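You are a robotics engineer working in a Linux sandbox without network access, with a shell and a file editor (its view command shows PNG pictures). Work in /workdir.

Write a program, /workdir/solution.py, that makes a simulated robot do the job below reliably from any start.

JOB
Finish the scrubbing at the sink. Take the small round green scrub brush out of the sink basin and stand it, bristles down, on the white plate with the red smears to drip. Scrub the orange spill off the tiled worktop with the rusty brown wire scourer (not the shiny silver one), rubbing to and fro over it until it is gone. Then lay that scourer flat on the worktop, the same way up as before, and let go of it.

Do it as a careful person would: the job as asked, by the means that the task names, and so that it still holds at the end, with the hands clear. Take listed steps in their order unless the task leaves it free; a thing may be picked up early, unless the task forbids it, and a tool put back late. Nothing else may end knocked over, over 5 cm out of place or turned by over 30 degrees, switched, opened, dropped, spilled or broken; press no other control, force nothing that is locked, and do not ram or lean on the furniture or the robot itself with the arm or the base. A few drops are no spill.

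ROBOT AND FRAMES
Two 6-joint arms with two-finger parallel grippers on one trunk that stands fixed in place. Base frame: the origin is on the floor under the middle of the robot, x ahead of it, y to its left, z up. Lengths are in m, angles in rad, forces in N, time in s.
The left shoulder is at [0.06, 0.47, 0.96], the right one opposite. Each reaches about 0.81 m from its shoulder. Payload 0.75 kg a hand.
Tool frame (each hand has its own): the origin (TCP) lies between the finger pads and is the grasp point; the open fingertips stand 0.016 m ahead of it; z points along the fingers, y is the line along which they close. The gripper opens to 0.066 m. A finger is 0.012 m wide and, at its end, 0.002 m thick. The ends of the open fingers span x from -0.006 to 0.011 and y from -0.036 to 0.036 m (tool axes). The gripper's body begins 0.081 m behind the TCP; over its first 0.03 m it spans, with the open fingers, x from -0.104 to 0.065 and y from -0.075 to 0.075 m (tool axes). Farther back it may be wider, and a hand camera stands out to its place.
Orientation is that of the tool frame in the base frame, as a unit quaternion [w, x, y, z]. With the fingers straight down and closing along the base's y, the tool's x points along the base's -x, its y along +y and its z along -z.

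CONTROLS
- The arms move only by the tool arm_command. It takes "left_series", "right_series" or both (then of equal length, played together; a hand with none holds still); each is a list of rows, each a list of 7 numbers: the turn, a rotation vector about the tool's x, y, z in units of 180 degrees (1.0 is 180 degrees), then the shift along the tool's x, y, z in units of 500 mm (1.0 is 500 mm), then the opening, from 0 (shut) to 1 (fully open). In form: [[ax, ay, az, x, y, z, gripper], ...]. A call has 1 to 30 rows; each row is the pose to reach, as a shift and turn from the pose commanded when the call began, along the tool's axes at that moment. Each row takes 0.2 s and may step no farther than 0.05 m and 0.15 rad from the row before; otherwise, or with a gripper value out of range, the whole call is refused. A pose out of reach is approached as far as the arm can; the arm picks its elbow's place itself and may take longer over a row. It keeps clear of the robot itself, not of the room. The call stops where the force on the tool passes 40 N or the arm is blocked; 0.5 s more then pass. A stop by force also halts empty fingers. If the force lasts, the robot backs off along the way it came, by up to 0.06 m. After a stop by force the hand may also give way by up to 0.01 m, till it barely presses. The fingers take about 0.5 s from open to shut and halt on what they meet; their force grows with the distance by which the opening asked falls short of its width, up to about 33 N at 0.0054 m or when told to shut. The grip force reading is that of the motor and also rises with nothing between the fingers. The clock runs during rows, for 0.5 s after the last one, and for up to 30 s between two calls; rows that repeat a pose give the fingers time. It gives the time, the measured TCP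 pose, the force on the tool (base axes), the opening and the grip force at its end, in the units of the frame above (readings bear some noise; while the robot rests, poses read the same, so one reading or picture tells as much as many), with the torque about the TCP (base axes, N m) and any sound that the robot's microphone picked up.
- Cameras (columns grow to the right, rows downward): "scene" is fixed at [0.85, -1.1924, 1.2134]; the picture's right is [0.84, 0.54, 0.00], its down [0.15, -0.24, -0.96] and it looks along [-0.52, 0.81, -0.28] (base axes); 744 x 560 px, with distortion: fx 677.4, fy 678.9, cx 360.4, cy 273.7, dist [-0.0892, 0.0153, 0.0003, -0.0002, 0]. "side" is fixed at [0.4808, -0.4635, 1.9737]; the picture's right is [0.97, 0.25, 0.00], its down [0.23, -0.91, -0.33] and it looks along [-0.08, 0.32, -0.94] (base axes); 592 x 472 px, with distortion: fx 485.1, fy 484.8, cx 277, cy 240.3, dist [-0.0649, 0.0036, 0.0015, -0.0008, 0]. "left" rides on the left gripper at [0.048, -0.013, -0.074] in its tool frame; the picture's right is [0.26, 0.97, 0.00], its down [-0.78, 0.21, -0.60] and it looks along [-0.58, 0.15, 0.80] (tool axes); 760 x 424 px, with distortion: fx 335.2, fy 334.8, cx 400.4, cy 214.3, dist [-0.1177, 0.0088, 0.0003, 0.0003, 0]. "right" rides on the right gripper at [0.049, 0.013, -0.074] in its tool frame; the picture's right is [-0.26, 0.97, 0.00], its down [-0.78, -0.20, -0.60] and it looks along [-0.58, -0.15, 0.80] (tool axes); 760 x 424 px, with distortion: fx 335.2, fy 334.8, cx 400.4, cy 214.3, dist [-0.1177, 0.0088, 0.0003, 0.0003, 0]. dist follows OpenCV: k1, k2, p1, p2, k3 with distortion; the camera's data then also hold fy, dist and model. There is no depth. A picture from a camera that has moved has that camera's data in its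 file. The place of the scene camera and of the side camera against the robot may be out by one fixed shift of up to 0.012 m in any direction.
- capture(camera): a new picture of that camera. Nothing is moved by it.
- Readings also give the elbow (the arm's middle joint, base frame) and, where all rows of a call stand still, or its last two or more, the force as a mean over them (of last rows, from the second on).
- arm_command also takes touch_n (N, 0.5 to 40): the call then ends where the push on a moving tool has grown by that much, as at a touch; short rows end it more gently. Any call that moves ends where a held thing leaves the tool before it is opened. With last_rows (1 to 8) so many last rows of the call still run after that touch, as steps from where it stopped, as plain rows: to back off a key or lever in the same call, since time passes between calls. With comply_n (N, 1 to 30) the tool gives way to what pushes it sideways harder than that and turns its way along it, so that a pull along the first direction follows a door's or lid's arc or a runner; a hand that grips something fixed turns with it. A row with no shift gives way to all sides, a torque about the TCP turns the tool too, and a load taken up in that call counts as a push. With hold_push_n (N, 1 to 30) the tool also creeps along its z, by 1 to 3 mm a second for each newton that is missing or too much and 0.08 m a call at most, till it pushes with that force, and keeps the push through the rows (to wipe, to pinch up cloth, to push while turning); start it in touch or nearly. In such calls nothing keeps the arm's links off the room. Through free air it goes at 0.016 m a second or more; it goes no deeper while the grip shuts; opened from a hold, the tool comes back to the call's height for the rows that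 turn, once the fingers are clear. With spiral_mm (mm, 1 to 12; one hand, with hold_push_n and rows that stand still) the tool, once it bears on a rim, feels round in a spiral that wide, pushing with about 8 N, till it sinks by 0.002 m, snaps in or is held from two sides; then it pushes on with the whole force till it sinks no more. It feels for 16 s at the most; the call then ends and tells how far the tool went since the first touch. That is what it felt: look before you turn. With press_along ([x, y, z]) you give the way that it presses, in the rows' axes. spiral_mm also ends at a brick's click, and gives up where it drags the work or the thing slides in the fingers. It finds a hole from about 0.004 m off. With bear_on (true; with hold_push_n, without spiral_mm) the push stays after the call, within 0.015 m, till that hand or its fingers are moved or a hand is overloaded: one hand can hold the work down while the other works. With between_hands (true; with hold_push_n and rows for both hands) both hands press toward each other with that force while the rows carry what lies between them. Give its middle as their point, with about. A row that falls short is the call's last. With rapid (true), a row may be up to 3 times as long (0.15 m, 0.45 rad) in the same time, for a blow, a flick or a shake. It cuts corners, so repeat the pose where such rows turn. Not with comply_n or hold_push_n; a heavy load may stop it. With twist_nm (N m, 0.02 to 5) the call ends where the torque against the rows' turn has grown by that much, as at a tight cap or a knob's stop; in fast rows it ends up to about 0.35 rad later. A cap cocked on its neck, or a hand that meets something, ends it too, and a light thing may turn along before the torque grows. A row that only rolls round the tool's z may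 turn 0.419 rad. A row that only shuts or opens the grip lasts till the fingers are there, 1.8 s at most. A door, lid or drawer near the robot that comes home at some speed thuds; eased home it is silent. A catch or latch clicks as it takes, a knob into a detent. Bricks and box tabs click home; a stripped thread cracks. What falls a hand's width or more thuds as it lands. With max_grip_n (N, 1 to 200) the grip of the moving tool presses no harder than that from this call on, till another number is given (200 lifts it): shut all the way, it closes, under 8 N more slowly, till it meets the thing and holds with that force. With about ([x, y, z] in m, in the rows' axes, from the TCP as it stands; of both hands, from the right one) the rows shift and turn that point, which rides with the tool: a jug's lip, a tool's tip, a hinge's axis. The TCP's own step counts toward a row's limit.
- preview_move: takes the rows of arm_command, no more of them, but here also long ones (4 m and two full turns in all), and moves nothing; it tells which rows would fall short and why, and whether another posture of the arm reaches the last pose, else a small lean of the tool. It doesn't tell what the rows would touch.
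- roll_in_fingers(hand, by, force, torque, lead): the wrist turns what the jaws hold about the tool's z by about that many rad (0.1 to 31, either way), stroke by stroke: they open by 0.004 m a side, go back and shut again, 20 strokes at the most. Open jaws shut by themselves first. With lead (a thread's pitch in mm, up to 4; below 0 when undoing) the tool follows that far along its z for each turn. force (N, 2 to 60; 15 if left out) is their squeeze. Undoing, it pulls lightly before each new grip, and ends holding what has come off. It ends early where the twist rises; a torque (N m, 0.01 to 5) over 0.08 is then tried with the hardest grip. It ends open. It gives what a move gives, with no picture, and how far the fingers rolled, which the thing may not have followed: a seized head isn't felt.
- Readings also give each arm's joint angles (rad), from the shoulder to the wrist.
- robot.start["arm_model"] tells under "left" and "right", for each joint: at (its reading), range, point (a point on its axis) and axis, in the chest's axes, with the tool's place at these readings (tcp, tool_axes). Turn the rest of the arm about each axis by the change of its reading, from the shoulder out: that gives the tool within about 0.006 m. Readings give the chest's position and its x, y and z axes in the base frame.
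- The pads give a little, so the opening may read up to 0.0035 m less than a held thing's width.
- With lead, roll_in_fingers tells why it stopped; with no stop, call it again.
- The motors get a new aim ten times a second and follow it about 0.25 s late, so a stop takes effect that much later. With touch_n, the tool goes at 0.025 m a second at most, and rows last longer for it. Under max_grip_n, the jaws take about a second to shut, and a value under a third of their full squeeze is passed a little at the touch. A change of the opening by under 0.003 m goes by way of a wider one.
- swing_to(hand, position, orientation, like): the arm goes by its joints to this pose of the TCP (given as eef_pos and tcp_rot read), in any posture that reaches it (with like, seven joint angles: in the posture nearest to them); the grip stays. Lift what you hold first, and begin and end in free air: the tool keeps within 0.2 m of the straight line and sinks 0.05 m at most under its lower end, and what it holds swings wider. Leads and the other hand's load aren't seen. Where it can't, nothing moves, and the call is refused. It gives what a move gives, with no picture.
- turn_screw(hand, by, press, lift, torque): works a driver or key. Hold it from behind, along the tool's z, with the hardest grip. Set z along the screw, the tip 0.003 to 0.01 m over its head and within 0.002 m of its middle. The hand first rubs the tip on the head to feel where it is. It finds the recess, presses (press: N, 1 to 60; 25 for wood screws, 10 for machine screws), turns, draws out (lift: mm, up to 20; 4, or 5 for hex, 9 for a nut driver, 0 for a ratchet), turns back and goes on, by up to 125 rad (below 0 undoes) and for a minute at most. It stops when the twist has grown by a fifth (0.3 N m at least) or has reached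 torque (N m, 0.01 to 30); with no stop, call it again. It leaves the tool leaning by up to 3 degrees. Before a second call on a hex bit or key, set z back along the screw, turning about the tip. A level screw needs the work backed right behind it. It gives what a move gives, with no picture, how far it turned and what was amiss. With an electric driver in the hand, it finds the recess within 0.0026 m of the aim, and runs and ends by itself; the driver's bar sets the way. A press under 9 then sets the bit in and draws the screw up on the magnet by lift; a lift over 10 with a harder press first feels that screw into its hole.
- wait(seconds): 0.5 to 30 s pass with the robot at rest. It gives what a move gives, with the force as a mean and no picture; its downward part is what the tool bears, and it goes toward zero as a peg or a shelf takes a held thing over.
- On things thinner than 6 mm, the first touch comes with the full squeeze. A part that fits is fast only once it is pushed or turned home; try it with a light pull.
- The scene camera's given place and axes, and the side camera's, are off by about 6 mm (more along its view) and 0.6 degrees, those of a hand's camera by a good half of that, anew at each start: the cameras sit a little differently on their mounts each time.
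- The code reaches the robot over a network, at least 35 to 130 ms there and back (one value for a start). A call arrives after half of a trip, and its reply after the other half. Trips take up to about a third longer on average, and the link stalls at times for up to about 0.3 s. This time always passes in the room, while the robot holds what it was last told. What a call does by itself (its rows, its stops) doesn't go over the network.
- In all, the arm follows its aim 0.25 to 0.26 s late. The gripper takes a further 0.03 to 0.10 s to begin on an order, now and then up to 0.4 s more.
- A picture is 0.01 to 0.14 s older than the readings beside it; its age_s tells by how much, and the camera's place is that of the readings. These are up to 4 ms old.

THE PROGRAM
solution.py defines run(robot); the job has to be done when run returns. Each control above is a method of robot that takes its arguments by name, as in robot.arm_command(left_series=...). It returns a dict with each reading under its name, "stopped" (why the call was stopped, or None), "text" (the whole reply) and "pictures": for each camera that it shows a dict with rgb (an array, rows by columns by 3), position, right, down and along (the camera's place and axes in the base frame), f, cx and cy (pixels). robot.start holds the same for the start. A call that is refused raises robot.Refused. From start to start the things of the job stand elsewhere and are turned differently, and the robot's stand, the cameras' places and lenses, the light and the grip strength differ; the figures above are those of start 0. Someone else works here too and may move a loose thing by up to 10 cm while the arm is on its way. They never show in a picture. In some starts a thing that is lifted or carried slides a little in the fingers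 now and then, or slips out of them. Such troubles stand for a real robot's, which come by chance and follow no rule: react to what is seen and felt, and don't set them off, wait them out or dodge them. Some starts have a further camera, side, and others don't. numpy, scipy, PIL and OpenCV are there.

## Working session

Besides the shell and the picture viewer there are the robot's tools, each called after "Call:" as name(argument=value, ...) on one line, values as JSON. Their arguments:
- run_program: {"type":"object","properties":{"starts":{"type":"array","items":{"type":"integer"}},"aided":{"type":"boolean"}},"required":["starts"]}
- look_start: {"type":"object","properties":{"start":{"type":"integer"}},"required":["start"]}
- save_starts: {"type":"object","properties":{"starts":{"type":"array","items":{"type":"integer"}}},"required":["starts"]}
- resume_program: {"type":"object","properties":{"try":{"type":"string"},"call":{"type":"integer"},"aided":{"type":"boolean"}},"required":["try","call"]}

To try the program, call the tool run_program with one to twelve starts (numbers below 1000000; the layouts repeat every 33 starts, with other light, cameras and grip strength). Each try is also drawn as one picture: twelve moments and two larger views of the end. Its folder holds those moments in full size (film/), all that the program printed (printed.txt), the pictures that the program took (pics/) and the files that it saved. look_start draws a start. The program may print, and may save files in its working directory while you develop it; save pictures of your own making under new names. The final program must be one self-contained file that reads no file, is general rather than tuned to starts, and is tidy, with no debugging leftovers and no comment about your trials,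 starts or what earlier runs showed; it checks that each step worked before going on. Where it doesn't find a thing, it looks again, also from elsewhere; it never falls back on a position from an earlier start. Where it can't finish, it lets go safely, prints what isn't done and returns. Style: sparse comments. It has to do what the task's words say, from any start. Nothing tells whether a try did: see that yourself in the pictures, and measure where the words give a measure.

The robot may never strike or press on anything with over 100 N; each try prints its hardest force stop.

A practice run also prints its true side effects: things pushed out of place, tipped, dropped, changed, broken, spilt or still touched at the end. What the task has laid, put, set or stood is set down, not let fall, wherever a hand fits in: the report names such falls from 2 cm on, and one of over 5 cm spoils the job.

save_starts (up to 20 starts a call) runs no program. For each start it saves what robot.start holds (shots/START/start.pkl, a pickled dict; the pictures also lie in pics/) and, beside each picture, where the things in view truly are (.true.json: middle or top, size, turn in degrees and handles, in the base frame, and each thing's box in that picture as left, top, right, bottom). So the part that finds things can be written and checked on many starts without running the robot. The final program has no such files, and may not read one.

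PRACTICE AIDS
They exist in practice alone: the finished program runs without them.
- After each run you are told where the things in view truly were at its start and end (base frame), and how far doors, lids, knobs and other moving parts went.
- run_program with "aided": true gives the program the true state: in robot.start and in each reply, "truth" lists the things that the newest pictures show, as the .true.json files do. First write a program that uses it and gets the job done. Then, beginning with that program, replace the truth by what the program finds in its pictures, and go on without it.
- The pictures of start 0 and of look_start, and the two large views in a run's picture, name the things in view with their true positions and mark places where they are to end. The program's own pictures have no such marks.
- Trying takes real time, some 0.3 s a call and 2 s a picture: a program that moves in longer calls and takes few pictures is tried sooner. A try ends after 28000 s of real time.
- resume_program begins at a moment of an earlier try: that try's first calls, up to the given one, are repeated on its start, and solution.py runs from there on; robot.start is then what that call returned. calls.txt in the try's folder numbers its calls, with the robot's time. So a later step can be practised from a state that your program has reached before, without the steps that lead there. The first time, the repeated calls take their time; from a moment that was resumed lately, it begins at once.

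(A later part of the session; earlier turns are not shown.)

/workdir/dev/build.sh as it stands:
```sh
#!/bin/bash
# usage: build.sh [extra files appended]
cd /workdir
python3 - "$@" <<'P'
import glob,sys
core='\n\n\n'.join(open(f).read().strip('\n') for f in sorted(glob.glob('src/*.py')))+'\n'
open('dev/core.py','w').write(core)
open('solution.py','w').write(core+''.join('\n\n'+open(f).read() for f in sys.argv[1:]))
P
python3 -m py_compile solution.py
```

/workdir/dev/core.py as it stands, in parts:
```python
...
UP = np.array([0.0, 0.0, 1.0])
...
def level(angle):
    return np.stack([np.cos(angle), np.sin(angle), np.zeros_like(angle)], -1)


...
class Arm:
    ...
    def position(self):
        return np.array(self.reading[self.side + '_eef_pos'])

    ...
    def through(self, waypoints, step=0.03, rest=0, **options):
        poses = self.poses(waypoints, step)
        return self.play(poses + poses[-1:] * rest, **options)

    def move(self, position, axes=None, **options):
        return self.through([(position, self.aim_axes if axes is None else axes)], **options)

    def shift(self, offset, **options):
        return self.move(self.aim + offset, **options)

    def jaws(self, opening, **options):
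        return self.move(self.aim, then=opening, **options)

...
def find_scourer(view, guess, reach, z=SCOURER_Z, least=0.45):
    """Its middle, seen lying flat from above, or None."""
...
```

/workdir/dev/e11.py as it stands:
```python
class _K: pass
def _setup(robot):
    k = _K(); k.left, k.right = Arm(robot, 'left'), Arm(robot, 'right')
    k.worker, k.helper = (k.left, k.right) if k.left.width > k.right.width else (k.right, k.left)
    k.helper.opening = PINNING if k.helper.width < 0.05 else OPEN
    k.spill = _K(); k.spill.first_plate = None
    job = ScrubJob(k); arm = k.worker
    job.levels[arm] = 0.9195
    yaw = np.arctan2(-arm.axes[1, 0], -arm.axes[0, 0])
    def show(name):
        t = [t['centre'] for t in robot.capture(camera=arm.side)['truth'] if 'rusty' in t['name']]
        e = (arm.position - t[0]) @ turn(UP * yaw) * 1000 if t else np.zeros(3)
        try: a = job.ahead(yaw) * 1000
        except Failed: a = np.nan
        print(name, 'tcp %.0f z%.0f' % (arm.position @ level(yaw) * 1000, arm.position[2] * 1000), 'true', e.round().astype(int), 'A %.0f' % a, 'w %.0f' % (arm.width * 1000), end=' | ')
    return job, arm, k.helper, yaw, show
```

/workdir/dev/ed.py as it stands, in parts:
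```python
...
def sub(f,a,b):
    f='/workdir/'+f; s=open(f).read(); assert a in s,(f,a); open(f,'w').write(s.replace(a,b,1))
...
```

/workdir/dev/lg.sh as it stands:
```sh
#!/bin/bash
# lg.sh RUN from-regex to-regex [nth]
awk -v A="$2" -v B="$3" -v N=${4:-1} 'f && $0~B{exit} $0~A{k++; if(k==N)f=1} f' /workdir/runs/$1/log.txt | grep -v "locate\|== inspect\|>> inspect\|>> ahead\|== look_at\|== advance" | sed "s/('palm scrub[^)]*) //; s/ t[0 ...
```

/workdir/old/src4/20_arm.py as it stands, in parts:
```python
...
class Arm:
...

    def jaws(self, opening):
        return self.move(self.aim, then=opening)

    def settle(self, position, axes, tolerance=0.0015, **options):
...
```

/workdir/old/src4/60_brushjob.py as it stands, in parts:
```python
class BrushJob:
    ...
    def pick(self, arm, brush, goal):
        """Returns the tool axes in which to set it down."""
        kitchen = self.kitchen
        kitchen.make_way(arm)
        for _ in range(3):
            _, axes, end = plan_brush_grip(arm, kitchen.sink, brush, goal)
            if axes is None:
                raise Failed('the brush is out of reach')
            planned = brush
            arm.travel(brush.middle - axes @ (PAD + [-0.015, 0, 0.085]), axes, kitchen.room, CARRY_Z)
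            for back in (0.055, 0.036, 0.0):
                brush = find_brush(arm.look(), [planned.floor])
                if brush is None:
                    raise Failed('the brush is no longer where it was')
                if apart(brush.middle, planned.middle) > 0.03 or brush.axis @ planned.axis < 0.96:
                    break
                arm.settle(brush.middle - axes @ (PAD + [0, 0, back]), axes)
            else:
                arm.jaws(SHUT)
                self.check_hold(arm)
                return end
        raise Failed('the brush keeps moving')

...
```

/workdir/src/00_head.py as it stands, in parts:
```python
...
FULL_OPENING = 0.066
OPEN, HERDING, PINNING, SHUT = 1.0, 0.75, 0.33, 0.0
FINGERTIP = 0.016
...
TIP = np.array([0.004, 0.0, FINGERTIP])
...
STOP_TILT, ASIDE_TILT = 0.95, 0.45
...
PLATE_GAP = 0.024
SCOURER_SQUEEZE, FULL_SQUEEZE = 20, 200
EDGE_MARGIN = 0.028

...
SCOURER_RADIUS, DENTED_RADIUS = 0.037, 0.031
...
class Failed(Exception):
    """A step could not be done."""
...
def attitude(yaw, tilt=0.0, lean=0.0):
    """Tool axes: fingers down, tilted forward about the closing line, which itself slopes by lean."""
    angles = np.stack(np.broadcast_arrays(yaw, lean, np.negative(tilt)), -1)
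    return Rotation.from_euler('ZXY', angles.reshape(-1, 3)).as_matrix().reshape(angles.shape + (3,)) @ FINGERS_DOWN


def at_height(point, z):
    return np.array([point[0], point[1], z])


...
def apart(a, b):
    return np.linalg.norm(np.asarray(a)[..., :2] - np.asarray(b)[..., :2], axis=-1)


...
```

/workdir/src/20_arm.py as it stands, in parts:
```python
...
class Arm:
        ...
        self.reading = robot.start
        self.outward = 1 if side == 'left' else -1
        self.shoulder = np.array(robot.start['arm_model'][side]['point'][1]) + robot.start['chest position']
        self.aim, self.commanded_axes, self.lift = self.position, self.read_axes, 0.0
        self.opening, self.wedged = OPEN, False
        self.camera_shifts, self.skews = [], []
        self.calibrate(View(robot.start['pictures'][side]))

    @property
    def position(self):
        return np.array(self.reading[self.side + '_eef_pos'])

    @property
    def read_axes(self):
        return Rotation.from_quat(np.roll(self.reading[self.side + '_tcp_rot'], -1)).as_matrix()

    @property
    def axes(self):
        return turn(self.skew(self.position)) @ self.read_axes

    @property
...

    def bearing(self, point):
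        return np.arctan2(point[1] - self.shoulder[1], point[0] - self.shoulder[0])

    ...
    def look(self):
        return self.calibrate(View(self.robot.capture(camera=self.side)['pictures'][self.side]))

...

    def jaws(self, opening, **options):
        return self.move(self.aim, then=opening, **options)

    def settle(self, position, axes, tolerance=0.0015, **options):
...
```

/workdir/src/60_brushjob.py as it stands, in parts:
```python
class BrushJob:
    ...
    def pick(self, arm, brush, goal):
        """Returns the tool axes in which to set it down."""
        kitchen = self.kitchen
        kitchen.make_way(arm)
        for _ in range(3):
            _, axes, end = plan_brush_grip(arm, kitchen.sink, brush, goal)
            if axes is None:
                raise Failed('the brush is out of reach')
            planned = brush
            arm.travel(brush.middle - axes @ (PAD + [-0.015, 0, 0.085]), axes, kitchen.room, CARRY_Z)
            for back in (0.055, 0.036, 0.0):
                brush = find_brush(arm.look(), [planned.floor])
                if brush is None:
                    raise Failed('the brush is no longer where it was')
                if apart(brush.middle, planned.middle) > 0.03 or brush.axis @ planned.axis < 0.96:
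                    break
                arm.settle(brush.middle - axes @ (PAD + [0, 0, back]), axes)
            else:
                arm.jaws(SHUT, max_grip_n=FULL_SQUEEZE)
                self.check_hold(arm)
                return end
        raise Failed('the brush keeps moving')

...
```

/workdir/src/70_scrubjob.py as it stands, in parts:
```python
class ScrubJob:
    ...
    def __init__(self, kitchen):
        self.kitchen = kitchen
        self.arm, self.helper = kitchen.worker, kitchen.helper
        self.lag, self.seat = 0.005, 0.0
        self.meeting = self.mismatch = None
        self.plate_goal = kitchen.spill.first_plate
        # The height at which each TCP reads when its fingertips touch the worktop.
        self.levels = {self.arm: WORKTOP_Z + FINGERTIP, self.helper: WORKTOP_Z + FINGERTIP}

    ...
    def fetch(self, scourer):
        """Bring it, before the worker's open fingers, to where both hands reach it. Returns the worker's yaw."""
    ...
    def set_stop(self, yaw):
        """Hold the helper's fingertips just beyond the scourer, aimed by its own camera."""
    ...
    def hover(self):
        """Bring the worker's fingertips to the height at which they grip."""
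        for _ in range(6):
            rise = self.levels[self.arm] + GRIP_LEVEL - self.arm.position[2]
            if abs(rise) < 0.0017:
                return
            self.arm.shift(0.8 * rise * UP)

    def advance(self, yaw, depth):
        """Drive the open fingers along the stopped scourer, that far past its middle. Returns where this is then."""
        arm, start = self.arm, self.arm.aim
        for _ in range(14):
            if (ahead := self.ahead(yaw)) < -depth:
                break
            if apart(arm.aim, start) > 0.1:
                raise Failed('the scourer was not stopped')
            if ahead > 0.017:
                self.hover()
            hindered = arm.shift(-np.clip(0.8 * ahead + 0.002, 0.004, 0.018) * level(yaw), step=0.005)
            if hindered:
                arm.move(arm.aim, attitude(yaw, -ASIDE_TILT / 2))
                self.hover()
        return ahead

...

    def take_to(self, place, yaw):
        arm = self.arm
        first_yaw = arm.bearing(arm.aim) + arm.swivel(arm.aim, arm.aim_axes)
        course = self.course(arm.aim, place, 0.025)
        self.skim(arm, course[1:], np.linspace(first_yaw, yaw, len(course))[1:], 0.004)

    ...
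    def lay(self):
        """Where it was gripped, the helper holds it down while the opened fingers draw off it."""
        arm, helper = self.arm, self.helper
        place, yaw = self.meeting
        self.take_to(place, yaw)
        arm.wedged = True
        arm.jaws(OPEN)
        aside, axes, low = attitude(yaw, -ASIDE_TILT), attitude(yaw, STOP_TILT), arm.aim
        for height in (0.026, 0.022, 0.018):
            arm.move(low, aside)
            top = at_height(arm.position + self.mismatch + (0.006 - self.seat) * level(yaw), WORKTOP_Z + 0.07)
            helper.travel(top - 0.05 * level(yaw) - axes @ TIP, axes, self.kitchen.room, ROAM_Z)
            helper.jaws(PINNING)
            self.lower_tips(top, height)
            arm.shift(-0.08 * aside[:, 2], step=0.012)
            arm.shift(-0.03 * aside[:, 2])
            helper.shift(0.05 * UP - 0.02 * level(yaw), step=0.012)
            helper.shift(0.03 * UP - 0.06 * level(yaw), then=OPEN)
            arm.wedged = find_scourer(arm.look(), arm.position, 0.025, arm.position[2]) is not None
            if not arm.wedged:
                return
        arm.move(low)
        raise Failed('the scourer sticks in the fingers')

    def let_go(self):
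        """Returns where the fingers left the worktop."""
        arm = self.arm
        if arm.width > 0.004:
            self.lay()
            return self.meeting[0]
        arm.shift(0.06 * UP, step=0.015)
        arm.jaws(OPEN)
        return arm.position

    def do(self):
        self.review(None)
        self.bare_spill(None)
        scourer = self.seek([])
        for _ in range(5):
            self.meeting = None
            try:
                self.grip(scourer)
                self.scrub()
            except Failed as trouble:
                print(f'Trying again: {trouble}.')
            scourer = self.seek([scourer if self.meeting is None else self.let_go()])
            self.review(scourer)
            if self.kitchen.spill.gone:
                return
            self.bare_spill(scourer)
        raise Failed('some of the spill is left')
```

```bash
cd /workdir; grep "^#[0-9]* [lr] " runs/042_start124/log.txt | cut -c1-230 | head -12; grep -h "left the tool" runs/0[34]*/log.txt | cut -c1-250 | head
```

```text
#1 r n6 t158.3 [0.2875, 0.1067, 0.9623] <y69 t54 l-2> lag [-0.2, 0.8, -6.3] F [8.7, 19.6, -2.4] w 0.0215 0.0  
#4 l n1 t160.2 [0.3329, 0.2194, 0.925] <y68 t-4 l1> lag [-0.6, -3.5, 0.9] F [-0.4, 0.4, 0.3] w 0.054 3.6 {'then': 0.8} stopped in row 1 (left hand): the held thing left the tool; the comman
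#7 l n4 t162.3 [0.3605, 0.2849, 0.9294] <y68 t-4 l0> lag [0.9, -2.9, 5.3] F [11.9, -7.4, -1.6] w 0.0459 6.2  
#10 l n4 t163.4 [0.3601, 0.284, 0.9292] <y68 t-4 l1> lag [26.6, 61.1, 5.1] F [-2.5, 0.4, 0.7] w 0.057 1.9  stopped in row 2 (left hand): the held thing left the tool; the comman
#13 l n14 t167.5 [0.3349, 0.2236, 0.9272] <y68 t-4 l-0> lag [1.4, 0.7, 3.1] F [13.1, -9.4, 0.0] w 0.0525 3.5  
#16 l n1 t169.4 [0.3334, 0.224, 0.9273] <y68 t-4 l-0> lag [-0.1, 1.1, 3.2] F [1.8, -0.1, 0.0] w 0.047 5.6 {'then': 0.7} 
#19 l n4 t171.1 [0.3622, 0.2865, 0.927] <y68 t-4 l-0> lag [2.6, -1.3, 2.9] F [12.9, -8.3, -0.3] w 0.0477 5.5  
#22 l n4 t172.7 [0.3338, 0.2272, 0.9246] <y68 t-4 l0> lag [0.3, 4.3, 0.5] F [-10.7, 9.1, -0.5] w 0.0477 5.6  
#25 l n12 t175.9 [0.3364, 0.2239, 0.9274] <y68 t-4 l0> lag [2.9, 1.0, 3.3] F [12.6, -9.4, 0.4] w 0.0477 5.1  
#28 l n1 t177.6 [0.3348, 0.2241, 0.9277] <y68 t-4 l-0> lag [1.3, 1.2, 3.6] F [10.5, -8.4, -0.1] w 0.0418 7.7 {'then': 0.6} 
#31 l n4 t179.2 [0.3611, 0.2867, 0.9282] <y68 t-4 l-0> lag [1.5, -1.1, 4.1] F [14.3, -7.7, 0.2] w 0.0418 8.0  
#34 l n4 t180.8 [0.334, 0.2281, 0.9248] <y68 t-4 l0> lag [0.5, 5.2, 0.7] F [-10.5, 8.7, 1.2] w 0.0418 8.3  
#103 r n15 t139.2 [0.553, -0.0756, 0.9857] <y33 t47 l-4> lag [2.1, 1.8, 2.7] F [-15.3, -13.6, -2.9] w 0.0 25.2  stopped in row 9 (right hand): the held thing left the tool; the comma
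#26 r n35 t37.6 [0.6459, -0.4106, 0.8627] <y-34 t25 l5> lag [91.6, -339.6, -122.3] F [3.6, 1.6, 5.7] w 0.0 22.9  stopped in row 10 (right hand): the held thing left the tool; the comm
#54 l n17 t74.0 [0.478, 0.0469, 0.9867] <y-91 t41 l5> lag [-124.2, -119.0, 1.7] F [-20.1, 13.5, -5.0] w 0.0 20.1  stopped in row 9 (left hand): the held thing left the tool; the comman
#169 l n24 t227.0 [0.3453, 0.1609, 0.9258] <y21 t0 l-0> lag [16.3, -50.7, 4.9] F [-10.8, 12.0, -2.8] w 0.0007 0.1  stopped in row 17 (left hand): the held thing left the tool; the comma
#170 l n4 t205.3 [0.3238, 0.2531, 0.969] <y70 t0 l-1> lag [0.7, 1.0, -13.8] F [-0.7, -1.1, 5.8] w 0.0 25.1  stopped in row 4 (left hand): the held thing left the tool; the comman
#4 l n1 t160.2 [0.3329, 0.2194, 0.925] <y68 t-4 l1> lag [-0.6, -3.5, 0.9] F [-0.4, 0.4, 0.3] w 0.054 3.6 {'then': 0.8} stopped in row 1 (left hand): the held thing left the tool; the comman
#10 l n4 t163.4 [0.3601, 0.284, 0.9292] <y68 t-4 l1> lag [26.6, 61.1, 5.1] F [-2.5, 0.4, 0.7] w 0.057 1.9  stopped in row 2 (left hand): the held thing left the tool; the comman
```

```bash
cd /workdir; ls runs/042_start124; tail -66 runs/042_start124/calls.txt | head -16 | cut -c1-400
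```

```text
calls.txt
film
film.png
log.txt
pics
printed.txt
solution.py
117 156.3 s capture
118 156.4 s capture
119 156.5 s capture
120 158.3 s arm_command
121 158.4 s capture
122 158.5 s capture
123 160.2 s arm_command
124 160.3 s capture
125 160.4 s capture
126 162.3 s arm_command
127 162.4 s capture
128 162.5 s capture
129 163.4 s arm_command
130 163.4 s capture
131 163.5 s capture
132 167.5 s arm_command
```

```bash
cd /workdir; cat > dev/e13.py <<'E'
def _run(robot):
    job, arm, helper, yaw, show = _setup(robot); back = level(yaw); side = level(yaw + np.pi / 2)
    def st(name): print(name, 'z%.1f' % (arm.position[2] * 1000), 'Fz', arm.reading[arm.side + '_force'][2], 'w %.1f' % (arm.width * 1000), 'F', arm.reading[arm.side + '_finger_force'], arm.reading['stopped'])
    arm.jaws(0.52); st('closed under push'); show('')
    helper.shift(0.04 * UP - 0.08 * back, step=0.015); show('helper back')
    p = arm.aim
    for dz in (0, 0.004, 0.008, 0.012, 0.016):
        q = p - dz * UP
        arm.move(q + 0.07 * back, step=0.02); st('\npulled')
        arm.move(q + 0.02 * back, step=0.02); st('pushed')
        for e in (1, -1):
            arm.through([(q + 0.02 * back + e * s * 0.03 * side, arm.aim_axes) for s in (1, -1, 1, -1, 1, -1, 0)], 0.03); st('across')
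        show('')
    arm.jaws(0.8); st('0.8'); print(arm.reading['text'][:600])
E
dev/build.sh dev/dbg.py dev/e11.py dev/e13.py
```

```text
(no output)
```

Call:
resume_program(try="040_start124", call=116, aided=true)

```text
start 124: the program ran to its end; ended at 200 s after 40 calls; force stops 3, the hardest at 40 N; side effects: old scourer is still touched; picture: runs/043_start124/film.png
truly, at the start (base frame, m): palm scrub brush middle [0.675, -0.209, 0.723], turned 115.0 degrees; side plate middle [0.55, 0.17, 0.913], turned -90.0 degrees; worn rusty scourer middle [0.367, 0.304, 0.92], turned 150.0 degrees; dish brush middle [0.685, 0.325, 0.923], turned -86.0 degrees; top drawer middle [0.552, 0.37, 0.767], slid to 0.0 (shut 0.0, open 0.64); cereal bowl middle [0.6, 0.55, 0.937], turned -90.0 degrees; steel scourer middle [0.78, 0.22, 0.92], turned -90.0 degrees
truly, at the end (base frame, m): palm scrub brush middle [0.573, 0.174, 0.936], turned 146.0 degrees; side plate middle [0.573, 0.171, 0.913], turned -93.0 degrees; worn rusty scourer middle [0.341, 0.235, 0.922]; tiled worktop top [0.62, 0.82, 0.903], turned -90.0 degrees; top drawer middle [0.552, 0.37, 0.767], slid to 0.0 (shut 0.0, open 0.64); dish brush middle [0.685, 0.325, 0.923], turned -86.0 degrees; second drawer middle [0.552, 0.37, 0.614], slid to 0.0 (shut 0.0, open 0.64); cereal bowl middle [0.6, 0.55, 0.937], turned -90.0 degrees; steel scourer middle [0.78, 0.22, 0.92], turned -90.0 degrees
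truly, parts that move: top drawer slides from 0 (shut) to 640 (open) mm: 0 at the start, 0 to 0 on the way, 0 at the end; second drawer slides from 0 (shut) to 640 (open) mm: 0 at the start, 0 to 0 on the way, 0 at the end
closed under push z923.6 Fz -0.4 w 37.4 F 11.4 None
 tcp 331 z924 true [5 1 4] A -3 w 37 | helper back tcp 331 z924 true [10  3  4] A 1 w 37 | 
pulled z927.2 Fz -1.6 w 37.0 F 11.0 None
pushed z924.3 Fz -2.0 w 37.0 F 10.8 None
across z927.0 Fz 0.2 w 37.0 F 11.1 None
across z924.4 Fz -3.5 w 37.0 F 10.8 None
 tcp 346 z924 true [9 3 3] A 1 w 37 | 
pulled z923.7 Fz 0.3 w 37.0 F 10.9 None
pushed z921.5 Fz 1.1 w 37.0 F 10.4 None
across z923.4 Fz 0.1 w 37.0 F 11.2 None
across z921.2 Fz 1.1 w 37.0 F 11.0 None
 tcp 346 z921 true [10  1  1] A 1 w 37 | 
pulled z924.1 Fz 7.2 w 37.0 F 11.0 None
pushed z919.9 Fz 5.5 w 37.0 F 10.8 None
across z922.0 Fz 3.0 w 37.0 F 10.6 None
across z919.8 Fz 9.7 w 37.7 F 13.9 None
 tcp 347 z920 true [ 8  3 -1] A -0 w 38 | 
pulled z920.1 Fz 3.6 w 37.4 F 11.7 None
pushed z920.1 Fz 4.8 w 37.7 F 12.5 None
across z919.8 Fz 6.4 w 37.0 F 10.9 stopped in row 4 (left hand): the force on the tool passed its limit at 40 N (the readings are from after the stop); the commanded pose is now the measured one
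across z920.1 Fz 4.5 w 38.9 F 9.9 stopped in row 5 (left hand): the held thing left the tool; the commanded pose is now the measured one
 tcp 352 z920 true [ 6  3 -1] A -2 w 39 | 
pulled z920.9 Fz 17.3 w 36.6 F 10.9 None
pushed z920.4 Fz 17.9 w 37.4 F 12.4 None
across z920.2 Fz 7.2 w 37.7 F 12.1 stopped in row 4 (left hand): the force on the tool passed its limit at 40 N (the readings are from after the stop); the commanded pose is now the measured one
across z920.7 Fz 5.6 w 36.6 F 12.8 stopped in row 7 (left hand): the force on the tool passed its limit at 40 N (the readings are from after the stop); the commanded pose is now the measured one
 tcp 350 z921 true [ 4  3 -1] A -4 w 37 | 0.8 z921.6 Fz 6.1 w 54.0 F 3.8 None
time: 200.2
left_eef_pos: [0.3411, 0.2401, 0.9216]
left_tcp_rot: [-0.014, -0.551, 0.834, -0.034]
left_force: [3.2, -1.8, 6.1]
left_mean force: [1.43, -0.75, 4.01]
left_wrist_torque: [0.23, 0.25, 0.03]
left_grip_width: 0.054
left_finger_force: 3.8
left_joint angles: [0.658, 0.079, 0.0, 1.953, 0.058, 1.054, 1.798]
left_elbow: [0.126, 0.419, 1.2542]
right_eef_pos: [0.2852, 0.1048, 0.9674]
right_tcp_rot: [0.386, -0.508, 0.729, 0.248]
right_force: [-0.9, -1.5, -1.1]
right_mean force: [-0.76, -0.62, 0.07]
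right_wrist_torque: [0.05, -0.04, 0.01]
right_grip_width: 0.0215
right_finger_force: 0.0
right_
real 182 s; failures: []
```

```bash
cd /workdir; dev/lg.sh 040_start120 "^>> slide" "^>> rub" 1; dev/lg.sh 040_start125 "^>> slide" "^>> seek" 1
```

```text
>> slide -.8032
>> advance -.8032 .0045 | right S[.357 -.003 .92]) f[.3591 -.0033] A.02651
#101 r n4 [.3701 -.0098 .9244] y-46 t1 lag [1.6 -.3 -5.1] Fz -5.4 | right S[.348 .005 .92]) f[.3509 .0032] A.01964
#103 r n4 [.3607 .0007 .9245] y-46 t1 lag [4.5 -2.5 -5.0] Fz -5.3 | right S[.342 .011 .92]) f[.3456 .0091] A.01355
#105 r n3 [.3521 .0098 .9244] y-46 t1 lag [4.8 -2.7 -5.1] Fz -5.4 | right S[.34 .011 .921]) f[.3448 .0098] A.002063
#107 r n1 [.3508 .0106 .9248] y-46 t1 lag [6.3 -4.8 -4.7] Fz -6.5 out of reach
#108 r n3 [.3487 .0125 .9179] y-46 t-13 lag [-2.1 1.9 -6.9] Fz 2.8 
#109 r n1 [.3478 .0118 .9181] y-46 t-13 lag [-3.0 1.2 -11.8] Fz -6.5 
#110 r n1 [.3474 .0112 .923] y-46 t-13 lag [-3.4 .6 -11.9] Fz -8.7 | right S[.34 .012 .926]) f[.3431 .008] A-.002224
#112 r n1 [.3468 .0139 .9303] y-46 t-13 lag [-1.2 .4 -4.6] Fz -7.4 | right S[.339 .015 .934]) f[.3434 .0062] A-.006101
#114 r n3 [.3657 -.0053 .9353] y-46 t-0 lag [-3.2 2.8 .4] Fz -6.6 | right S[.355 -.001 .933]) f[.3685 -.0201] A-.01557
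#116 l n5 [.2891 .0829 .967] y-46 t55 lag [.8 -2.0 7.1] Fz -4.9 {'then': 1.0} 
#117 r n1 [.3665 -.0046 .9307] y-46 t-0 lag [-2.4 3.5 4.6] Fz 7.0 
#118 r n1 [.3666 -.0042 .9269] y-46 t-0 lag [-2.3 3.9 5.9] Fz 6.8 
#119 r n1 [.3667 -.0043 .9228] y-46 t-0 lag [-2.2 3.8 3.9] Fz 6.0 
#120 r n1 [.3662 -.0045 .9198] y-46 t-0 lag [-2.7 3.6 .9] Fz -.6 w .0321 13.6 {'then': .0 'max_grip_n': 20} 
>> scrub
#121 l n12 [.3605 .1481 1.1056] y-80 t12 lag [-3.3 1.8 3.8] Fz -9.9 | left S[.356 .0 .923])

>> slide 1.222
>> advance 1.222 .0045 | left S[.323 .254 .921]) f[.3243 .2564] A.03282
#133 l n4 [.3312 .274 .9216] y70 t0 lag [1.1 2.7 .4] Fz -2.9 | left S[.321 .249 .921]) f[.3222 .2527] A.02004
#135 l n1 [.3304 .273 .9219] y70 t0 lag [.3 1.7 -1.9] Fz -5.2 
#136 l n1 [.3306 .2731 .9241] y70 t0 lag [.5 1.8 -2.0] Fz -7.5 
#137 l n4 [.3253 .2586 .9254] y70 t0 lag [1.4 4.3 -.7] Fz -1.5 | left S[.317 .238 .921]) f[.3191 .2432] A.01359
#139 l n3 [.3228 .249 .9257] y70 t1 lag [3.3 6.8 -.4] Fz -2.6 | left S[.316 .234 .921]) f[.318 .2397] A.007354
#141 l n2 [.3194 .242 .9257] y70 t1 lag [2.6 7.2 -.4] Fz -2.5 | left S[.316 .235 .92]) f[.3185 .2403] A-.001109
#143 l n1 [.3185 .2389 .9256] y70 t1 lag [3.0 7.8 -.5] Fz -1.8 | left S[.315 .233 .92]) f[.3185 .2393] A-.003407
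#145 l n1 [.3177 .2353 .9252] y70 t1 lag [3.6 8.0 -.9] Fz -1.7 | left S[.315 .233 .92]) f[.3189 .2388] A-.006653
#147 l n3 [.326 .2553 .9272] y70 t1 lag [1.6 -.2 1.1] Fz -.2 | left S[.32 .242 .921]) f[.3217 .2464] A.006834
>> advance 1.222 .009 | left S[.32 .242 .921]) f[.3219 .2464] A.006751
#150 l n2 [.3243 .2515 .9271] y70 t0 lag [2.5 2.9 1.0] Fz .9 | left S[.319 .239 .921]) f[.3215 .2442] A.004786
#152 l n2 [.3227 .2481 .9264] y70 t0 lag [2.9 5.0 .3] Fz -2.3 | left S[.318 .237 .921]) f[.3206 .2425] A.002962
#154 l n1 [.3205 .2449 .9255] y70 t0 lag [2.2 5.9 -.6] Fz -1.3 | left S[.317 .236 .92]) f[.3198 .241] A.0009354
#156 l n1 [.3195 .2415 .9251] y70 t1 lag [2.5 6.3 -1.0] Fz -.5 | left S[.316 .235 .92]) f[.3198 .2403] A-.001965
#158 l n1 [.3184 .2386 .9251] y70 t0 lag [2.8 7.1 -1.0] Fz -3.1 | left S[.316 .234 .92]) f[.3193 .2397] A-.004316
#160 l n1 [.318 .2357 .9246] y70 t1 lag [3.8 8.0 -1.5] Fz -1.9 | left S[.315 .233 .92]) f[.3189 .2388] A-.006218
#162 l n1 [.3136 .2285 .9249] y70 t0 lag [.7 4.6 -1.2] Fz .2 | left S[.324 .249 .921]) f[.3281 .2562] A-.03395
#164 l n3 [.3244 .2501 .927] y70 t0 lag [1.3 -2.0 .9] Fz -.8 | left S[.331 .267 .921]) f[.3346 .2744] A-.02936
#166 r n5 [.2867 .1516 .9615] y70 t54 lag [2.7 1.8 .4] Fz -3.7 w .0656 .1 {'then': 1.0} 
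#167 l n1 [.325 .2511 .9267] y70 t0 lag [1.9 -1.0 2.3] Fz -1.6 
#168 l n1 [.3248 .2517 .9255] y70 t0 lag [1.7 -.4 2.7] Fz 2.8 
#169 l n1 [.3249 .2516 .9255] y70 t0 lag [1.8 -.5 2.7] Fz 2.4 w .0027 6.2 {'then': .0 'max_grip_n': 20} 
!! grip the scourer is not in the fingers
>> let_go
#170 l n4 [.3238 .2531 .969] y70 t0 lag [.7 1.0 -13.8] Fz 5.8 w .0 25.1 stopped in row 4 (left hand): the held thing le
#171 l n1 [.3234 .2529 .9675] y70 t0 lag [-.4 -.2 -1.5] Fz -1.6 {'then': 1.0} 
 == let_go [.3234 .2529 .9675]
```

```bash
cd /workdir; cp -r src old/src6; cat dev/ed.py; cat > dev/p.py <<'E'
from ed import *
sub('src/00_head.py', "OPEN, HERDING, PINNING, SHUT = 1.0, 0.75, 0.33, 0.0", "OPEN, HERDING, HOLDING, PINNING, SHUT = 1.0, 0.75, 0.52, 0.33, 0.0")
sub('src/00_head.py', "SCOURER_SQUEEZE, FULL_SQUEEZE = 20, 200\n", "LEAST_SQUEEZE = 5.0\n")
sub('src/60_brushjob.py', "arm.jaws(SHUT, max_grip_n=FULL_SQUEEZE)", "arm.jaws(SHUT)")
sub('src/20_arm.py', """    def jaws(self, opening, **options):
        return self.move(self.aim, then=opening, **options)
""", """    def jaws(self, opening):
        return self.move(self.aim, then=opening)
""")
sub('src/20_arm.py', """    def bearing(self, point):""", """    @property
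    def squeeze(self):
        return self.reading[self.side + '_finger_force']

    def bearing(self, point):""")
s = open('/workdir/src/70_scrubjob.py').read()
a, b = s.index('    def advance('), s.index('    def take_to(')
s = s[:a] + '''    def advance(self, yaw):
        """Drive the open fingers along the stopped scourer to its middle. Returns how far ahead this is then."""
        arm, start = self.arm, self.arm.aim
        for _ in range(14):
            ahead = self.ahead(yaw)
            if ahead < 0.0005 or apart(arm.aim, start) > 0.1:
                break
            if ahead > 0.017:
                self.hover()
            height = arm.aim[2]
            hindered = arm.shift(-np.clip(0.8 * ahead + 0.002, 0.004, 0.018) * level(yaw), step=0.005)
            if hindered:
                arm.move(at_height(arm.aim, height), attitude(yaw, -ASIDE_TILT / 2))
        if abs(ahead) > 0.01:
            raise Failed('the scourer did not come between the fingers')
        return ahead

    def grip(self, scourer):
        """The jaws stop at a set width: shut farther, they would squeeze it out."""
        arm, helper = self.arm, self.helper
        yaw = self.fetch(scourer)
        self.hover()
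        self.set_stop(yaw)
        try:
            ahead = self.advance(yaw)
            self.meeting = arm.position, yaw
            self.mismatch = helper.position + helper.axes @ TIP + (DENTED_RADIUS + ahead) * level(yaw) - arm.position
            self.hover()
            arm.jaws(HOLDING)
        finally:
            helper.shift(0.04 * UP - 0.05 * level(yaw), step=0.015, then=OPEN)
        self.check_hold()
        self.seat = self.ahead(yaw)

    def check_hold(self):
        if self.arm.squeeze < LEAST_SQUEEZE:
            raise Failed('the scourer is not in the fingers')

    def is_between_fingers(self):
        arm = self.arm
        return find_scourer(arm.look(), arm.position, 0.025, arm.position[2]) is not None

''' + s[b:]
open('/workdir/src/70_scrubjob.py', 'w').write(s)
sub('src/70_scrubjob.py', "arm.wedged = find_scourer(arm.look(), arm.position, 0.025, arm.position[2]) is not None", "arm.wedged = self.is_between_fingers()")
sub('src/70_scrubjob.py', """        if arm.width > 0.004:
            self.lay()
            return self.meeting[0]
        arm.shift(0.06 * UP, step=0.015)
        arm.jaws(OPEN)
""", """        if arm.squeeze > LEAST_SQUEEZE or self.is_between_fingers():
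            self.lay()
            return self.meeting[0]
        arm.jaws(OPEN)
        arm.shift(0.06 * UP, step=0.015)
""")
sub('src/70_scrubjob.py', "self.lag, self.seat = 0.005, 0.0", "self.lag, self.seat = 0.004, 0.0")
E
cd dev && python3 p.py && cd .. && dev/build.sh dev/dbg.py && python3 dev/flake.py; sed -i "s/if \"'max_grip_n': 2\" in l.*/if \"'then': 0.52\" in l:/" dev/ws.py; grep -n "0.52" dev/ws.py
```

```text
import re
def sub(f,a,b):
    f='/workdir/'+f; s=open(f).read(); assert a in s,(f,a); open(f,'w').write(s.replace(a,b,1))
def func(f,name,new):
    """Replace a def (top level or method) by new text."""
    f='/workdir/'+f; s=open(f).read()
    m=re.search(r'^( *)def '+name+r'\(.*?(?=\n+(?:^\1(?:def |@)|^(?:def |class )|\Z))',s,re.S|re.M); assert m,(f,name)
    rest=s[m.end():]
    open(f,'w').write(s[:m.start()]+new.strip('\n')+(rest if new else rest.lstrip('\n')))
undefined {}
unused []
long []
7:        if "'then': 0.52" in l:
```

```bash
cd /workdir; cat > dev/p.py <<'E'
from ed import *
sub('src/70_scrubjob.py', "            self.meeting = None\n", "            self.meeting, self.seat = None, 0.0\n")
E
cd dev && python3 p.py && cd .. && dev/build.sh dev/dbg.py
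```

```text
(no output)
```

Call:
run_program(starts=[120,124,125,128,129,130], aided=true)

```text
start 120: the program ran to its end; ended at 382 s after 271 calls; force stops 0; side effects: none; picture: runs/044_start120/film.png
truly, at the start (base frame, m): palm scrub brush middle [0.621, -0.42, 0.723], turned -122.0 degrees; side plate middle [0.55, -0.08, 0.913], turned -90.0 degrees; worn rusty scourer middle [0.29, 0.026, 0.92], turned 86.0 degrees; tiled worktop top [0.62, 0.57, 0.903], turned -90.0 degrees; top drawer middle [0.552, 0.12, 0.767], slid to 0.0 (shut 0.0, open 0.64); dish brush middle [0.685, 0.075, 0.923], turned -86.0 degrees; cereal bowl middle [0.6, 0.3, 0.937], turned -90.0 degrees
truly, at the end (base frame, m): palm scrub brush middle [0.586, -0.077, 0.936], turned -133.0 degrees; side plate middle [0.58, -0.076, 0.913], turned -89.0 degrees; worn rusty scourer middle [0.324, 0.026, 0.92]; tiled worktop top [0.62, 0.57, 0.903], turned -90.0 degrees; rubber sink stopper middle [0.37, 0.55, 0.917], turned -90.0 degrees; sponge middle [0.4, 0.75, 0.919], turned -90.0 degrees; cereal bowl middle [0.6, 0.3, 0.937], turned -90.0 degrees
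truly, parts that move: top drawer slides from 0 (shut) to 640 (open) mm: 0 at the start, 0 to 0 on the way, 0 at the end; cream cleanser flip lid turns from 0 (shut) to 150 (open) degrees: -0 at the start, -0 to -0 on the way, -0 at the end; tap spout turns from 0 (shut) to 55 (open) degrees: 0 at the start, 0 to 0 on the way, 0 at the end; temperature knob turns from 0 (shut) to 80 (open) degrees: -0 at the start, -0 to -0 on the way, -0 at the end; tap lever turns from 0 (shut) to 28 (open) degrees: 0 at the start, 0 to 0 on the way, 0 at the end; soap pump slides from 0 (shut) to 13 (open) mm: -0 at the start, -0 to -0 on the way, -0 at the end; left sink cupboard door turns from 0 (shut) to 88 (open) degrees: 0 at the start, 0 to 0 on the way, 0 at the end; spray bottle trigger turns from 0 (shut) to 20 (open) degrees: -0 at the start, -0 to -0 on the way, -0 at the end
Trying again: the scourer did not come between the fingers.
real 972 s; failures: ['the scourer did not come between the fingers']

start 124: the program ran to its end; ended at 53 s after 34 calls; force stops 0; side effects: none; picture: runs/044_start124/film.png
truly, at the start (base frame, m): palm scrub brush middle [0.675, -0.209, 0.723], turned 115.0 degrees; side plate middle [0.55, 0.17, 0.913], turned -90.0 degrees; worn rusty scourer middle [0.367, 0.304, 0.92], turned 150.0 degrees; dish brush middle [0.685, 0.325, 0.923], turned -86.0 degrees; top drawer middle [0.552, 0.37, 0.767], slid to 0.0 (shut 0.0, open 0.64); cereal bowl middle [0.6, 0.55, 0.937], turned -90.0 degrees; steel scourer middle [0.78, 0.22, 0.92], turned -90.0 degrees
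truly, at the end (base frame, m): palm scrub brush middle [0.755, -0.185, 0.723], turned 127.0 degrees; side plate middle [0.55, 0.17, 0.913], turned -90.0 degrees; worn rusty scourer middle [0.367, 0.304, 0.92], turned 150.0 degrees; cereal bowl middle [0.6, 0.55, 0.937], turned -90.0 degrees; rubber sink stopper middle [0.37, 0.8, 0.917], turned -90.0 degrees; top drawer middle [0.552, 0.37, 0.767], slid to 0.0 (shut 0.0, open 0.64)
truly, parts that move: top drawer slides from 0 (shut) to 640 (open) mm: 0 at the start, 0 to 0 on the way, 0 at the end; cream cleanser flip lid turns from 0 (shut) to 150 (open) degrees: -0 at the start, -0 to -0 on the way, -0 at the end; tap spout turns from 0 (shut) to 55 (open) degrees: 0 at the start, 0 to 0 on the way, 0 at the end; temperature knob turns from 0 (shut) to 80 (open) degrees: -0 at the start, -0 to -0 on the way, -0 at the end; tap lever turns from 0 (shut) to 28 (open) degrees: 0 at the start, 0 to 0 on the way, 0 at the end; soap pump slides from 0 (shut) to 13 (open) mm: -0 at the start, -0 to -0 on the way, -0 at the end; dispenser neck turns from 0 (shut) to 60 (open) degrees: 0 at the start, 0 to 0 on the way, 0 at the end
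Trying again: the brush is not in the fingers.
Not done: standing the brush on the plate, scrubbing the spill away (the brush is out of reach).
real 83 s; failures: ['the brush is not in the fingers', 'the brush is out of reach']

start 125: the program ran to its end; ended at 314 s after 194 calls; force stops 1, the hardest at 45 N; side effects: none; picture: runs/044_start125/film.png
truly, at the start (base frame, m): palm scrub brush middle [0.553, -0.177, 0.723], turned 10.0 degrees; side plate middle [0.55, 0.22, 0.913], turned -90.0 degrees; worn rusty scourer middle [0.294, 0.34, 0.92], turned 63.0 degrees; tiled worktop top [0.62, 0.87, 0.903], turned -90.0 degrees; dish brush middle [0.685, 0.375, 0.923], turned -86.0 degrees; top drawer middle [0.552, 0.42, 0.767], slid to 0.0 (shut 0.0, open 0.64); cereal bowl middle [0.6, 0.6, 0.937], turned -90.0 degrees
truly, at the end (base frame, m): palm scrub brush middle [0.572, 0.217, 0.936], turned -33.0 degrees; side plate middle [0.573, 0.218, 0.913], turned -95.0 degrees; worn rusty scourer middle [0.311, 0.231, 0.921]; tiled worktop top [0.62, 0.87, 0.903], turned -90.0 degrees; cereal bowl middle [0.6, 0.6, 0.937], turned -90.0 degrees; top drawer middle [0.552, 0.42, 0.767], slid to 0.0 (shut 0.0, open 0.64); rubber sink stopper middle [0.37, 0.85, 0.917], turned -90.0 degrees; dish brush middle [0.685, 0.375, 0.923], turned -86.0 degrees
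truly, parts that move: top drawer slides from 0 (shut) to 640 (open) mm: 0 at the start, 0 to 0 on the way, 0 at the end; cream cleanser flip lid turns from 0 (shut) to 150 (open) degrees: -0 at the start, -0 to -0 on the way, -0 at the end; tap spout turns from 0 (shut) to 55 (open) degrees: 0 at the start, 0 to 0 on the way, 0 at the end; left sink cupboard door turns from 0 (shut) to 88 (open) degrees: 0 at the start, 0 to 0 on the way, 0 at the end; second drawer slides from 0 (shut) to 640 (open) mm: 0 at the start, 0 to 0 on the way, 0 at the end; spray bottle trigger turns from 0 (shut) to 20 (open) degrees: -0 at the start, -0 to -0 on the way, -0 at the end
real 739 s; failures: []

start 128: the program ran to its end; ended at 293 s after 189 calls; force stops 0; side effects: none; picture: runs/044_start128/film.png
truly, at the start (base frame, m): palm scrub brush middle [0.549, -0.425, 0.723], turned 96.0 degrees; side plate middle [0.55, -0.08, 0.913], turned -90.0 degrees; worn rusty scourer middle [0.392, 0.146, 0.92], turned -168.0 degrees; tiled worktop top [0.62, 0.57, 0.903], turned -90.0 degrees; top drawer middle [0.552, 0.12, 0.767], slid to 0.0 (shut 0.0, open 0.64); cereal bowl middle [0.6, 0.3, 0.937], turned -90.0 degrees; dish brush middle [0.685, 0.075, 0.923], turned -86.0 degrees
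truly, at the end (base frame, m): palm scrub brush middle [0.58, -0.065, 0.936], turned 42.0 degrees; side plate middle [0.577, -0.072, 0.913], turned -86.0 degrees; worn rusty scourer middle [0.317, 0.03, 0.921]; rubber sink stopper middle [0.37, 0.55, 0.917], turned -90.0 degrees; sponge middle [0.4, 0.75, 0.919], turned -90.0 degrees; cereal bowl middle [0.6, 0.3, 0.937], turned -90.0 degrees
truly, parts that move: top drawer slides from 0 (shut) to 640 (open) mm: 0 at the start, 0 to 0 on the way, 0 at the end; cream cleanser flip lid turns from 0 (shut) to 150 (open) degrees: -0 at the start, -0 to -0 on the way, -0 at the end; tap spout turns from 0 (shut) to 55 (open) degrees: 0 at the start, 0 to 0 on the way, 0 at the end; temperature knob turns from 0 (shut) to 80 (open) degrees: -0 at the start, -0 to -0 on the way, -0 at the end; tap lever turns from 0 (shut) to 28 (open) degrees: 0 at the start, 0 to 0 on the way, 0 at the end; soap pump slides from 0 (shut) to 13 (open) mm: -0 at the start, -0 to -0 on the way, -0 at the end; left sink cupboard door turns from 0 (shut) to 88 (open) degrees: 0 at the start, 0 to 0 on the way, 0 at the end; spray bottle trigger turns from 0 (shut) to 20 (open) degrees: -0 at the start, -0 to -0 on the way, -0 at the end
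real 729 s; failures: []

start 129: the program ran to its end; ended at 113 s after 74 calls; force stops 0; side effects: none; picture: runs/044_start129/film.png
truly, at the start (base frame, m): palm scrub brush middle [0.577, -0.385, 0.723], turned -24.0 degrees; side plate middle [0.55, -0.08, 0.913], turned -90.0 degrees; worn rusty scourer middle [0.312, 0.146, 0.92], turned 134.0 degrees; tiled worktop top [0.62, 0.57, 0.903], turned -90.0 degrees; top drawer middle [0.552, 0.12, 0.767], slid to 0.0 (shut 0.0, open 0.64); cereal bowl middle [0.6, 0.3, 0.937], turned -90.0 degrees; dish brush middle [0.685, 0.075, 0.923], turned -86.0 degrees
truly, at the end (base frame, m): palm scrub brush middle [0.58, -0.067, 0.936], turned -117.0 degrees; side plate middle [0.577, -0.069, 0.913], turned -84.0 degrees; worn rusty scourer middle [0.312, 0.146, 0.92], turned 134.0 degrees; tiled worktop top [0.62, 0.57, 0.903], turned -90.0 degrees; rubber sink stopper middle [0.37, 0.55, 0.917], turned -90.0 degrees; sponge middle [0.4, 0.75, 0.919]; cereal bowl middle [0.6, 0.3, 0.937], turned -90.0 degrees
truly, parts that move: top drawer slides from 0 (shut) to 640 (open) mm: 0 at the start, 0 to 0 on the way, 0 at the end; cream cleanser flip lid turns from 0 (shut) to 150 (open) degrees: -0 at the start, -0 to -0 on the way, -0 at the end; tap spout turns from 0 (shut) to 55 (open) degrees: 0 at the start, 0 to 0 on the way, 0 at the end; temperature knob turns from 0 (shut) to 80 (open) degrees: -0 at the start, -0 to -0 on the way, -0 at the end; tap lever turns from 0 (shut) to 28 (open) degrees: 0 at the start, 0 to 0 on the way, 0 at the end; left sink cupboard door turns from 0 (shut) to 88 (open) degrees: 0 at the start, 0 to 0 on the way, 0 at the end; second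 drawer slides from 0 (shut) to 640 (open) mm: 0 at the start, 0 to 0 on the way, 0 at the end; spray bottle trigger turns from 0 (shut) to 20 (open) degrees: -0 at the start, -0 to -0 on the way, -0 at the end
Not done: scrubbing the spill away and laying the scourer flat (the rusty scourer was not found).
real 190 s; failures: ['the rusty scourer was not found']

start 130: the program ran to its end; ended at 304 s after 203 calls; force stops 2, the hardest at 40 N; side effects: none; picture: runs/044_start130/film.png
truly, at the start (base frame, m): palm scrub brush middle [0.671, -0.392, 0.723], turned -51.0 degrees; side plate middle [0.55, -0.08, 0.913], turned -90.0 degrees; worn rusty scourer middle [0.371, 0.042, 0.92], turned -73.0 degrees; tiled worktop top [0.62, 0.57, 0.903], turned -90.0 degrees; cereal bowl middle [0.6, 0.3, 0.937], turned -90.0 degrees; top drawer middle [0.552, 0.12, 0.767], slid to 0.0 (shut 0.0, open 0.64); dish brush middle [0.685, 0.075, 0.923], turned -86.0 degrees
truly, at the end (base frame, m): palm scrub brush middle [0.572, -0.064, 0.936], turned 42.0 degrees; side plate middle [0.576, -0.07, 0.913], turned -88.0 degrees; worn rusty scourer middle [0.324, 0.042, 0.92]; tiled worktop top [0.62, 0.57, 0.903], turned -90.0 degrees; rubber sink stopper middle [0.37, 0.55, 0.917], turned -90.0 degrees; sponge middle [0.4, 0.75, 0.919], turned -90.0 degrees; cereal bowl middle [0.6, 0.3, 0.937], turned -90.0 degrees
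truly, parts that move: top drawer slides from 0 (shut) to 640 (open) mm: 0 at the start, 0 to 0 on the way, 0 at the end; cream cleanser flip lid turns from 0 (shut) to 150 (open) degrees: -0 at the start, -0 to -0 on the way, -0 at the end; tap spout turns from 0 (shut) to 55 (open) degrees: 0 at the start, 0 to 0 on the way, 0 at the end; temperature knob turns from 0 (shut) to 80 (open) degrees: -0 at the start, -0 to -0 on the way, -0 at the end; tap lever turns from 0 (shut) to 28 (open) degrees: 0 at the start, 0 to 0 on the way, 0 at the end; left sink cupboard door turns from 0 (shut) to 88 (open) degrees: 0 at the start, 0 to 0 on the way, 0 at the end; dispenser neck turns from 0 (shut) to 60 (open) degrees: 0 at the start, 0 to 0 on the way, 0 at the end; soap pump slides from 0 (shut) to 13 (open) mm: -0 at the start, -0 to -0 on the way, -0 at the end
Trying again: the right hand lost what it held.
real 743 s; failures: ['the right hand lost what it held']
```

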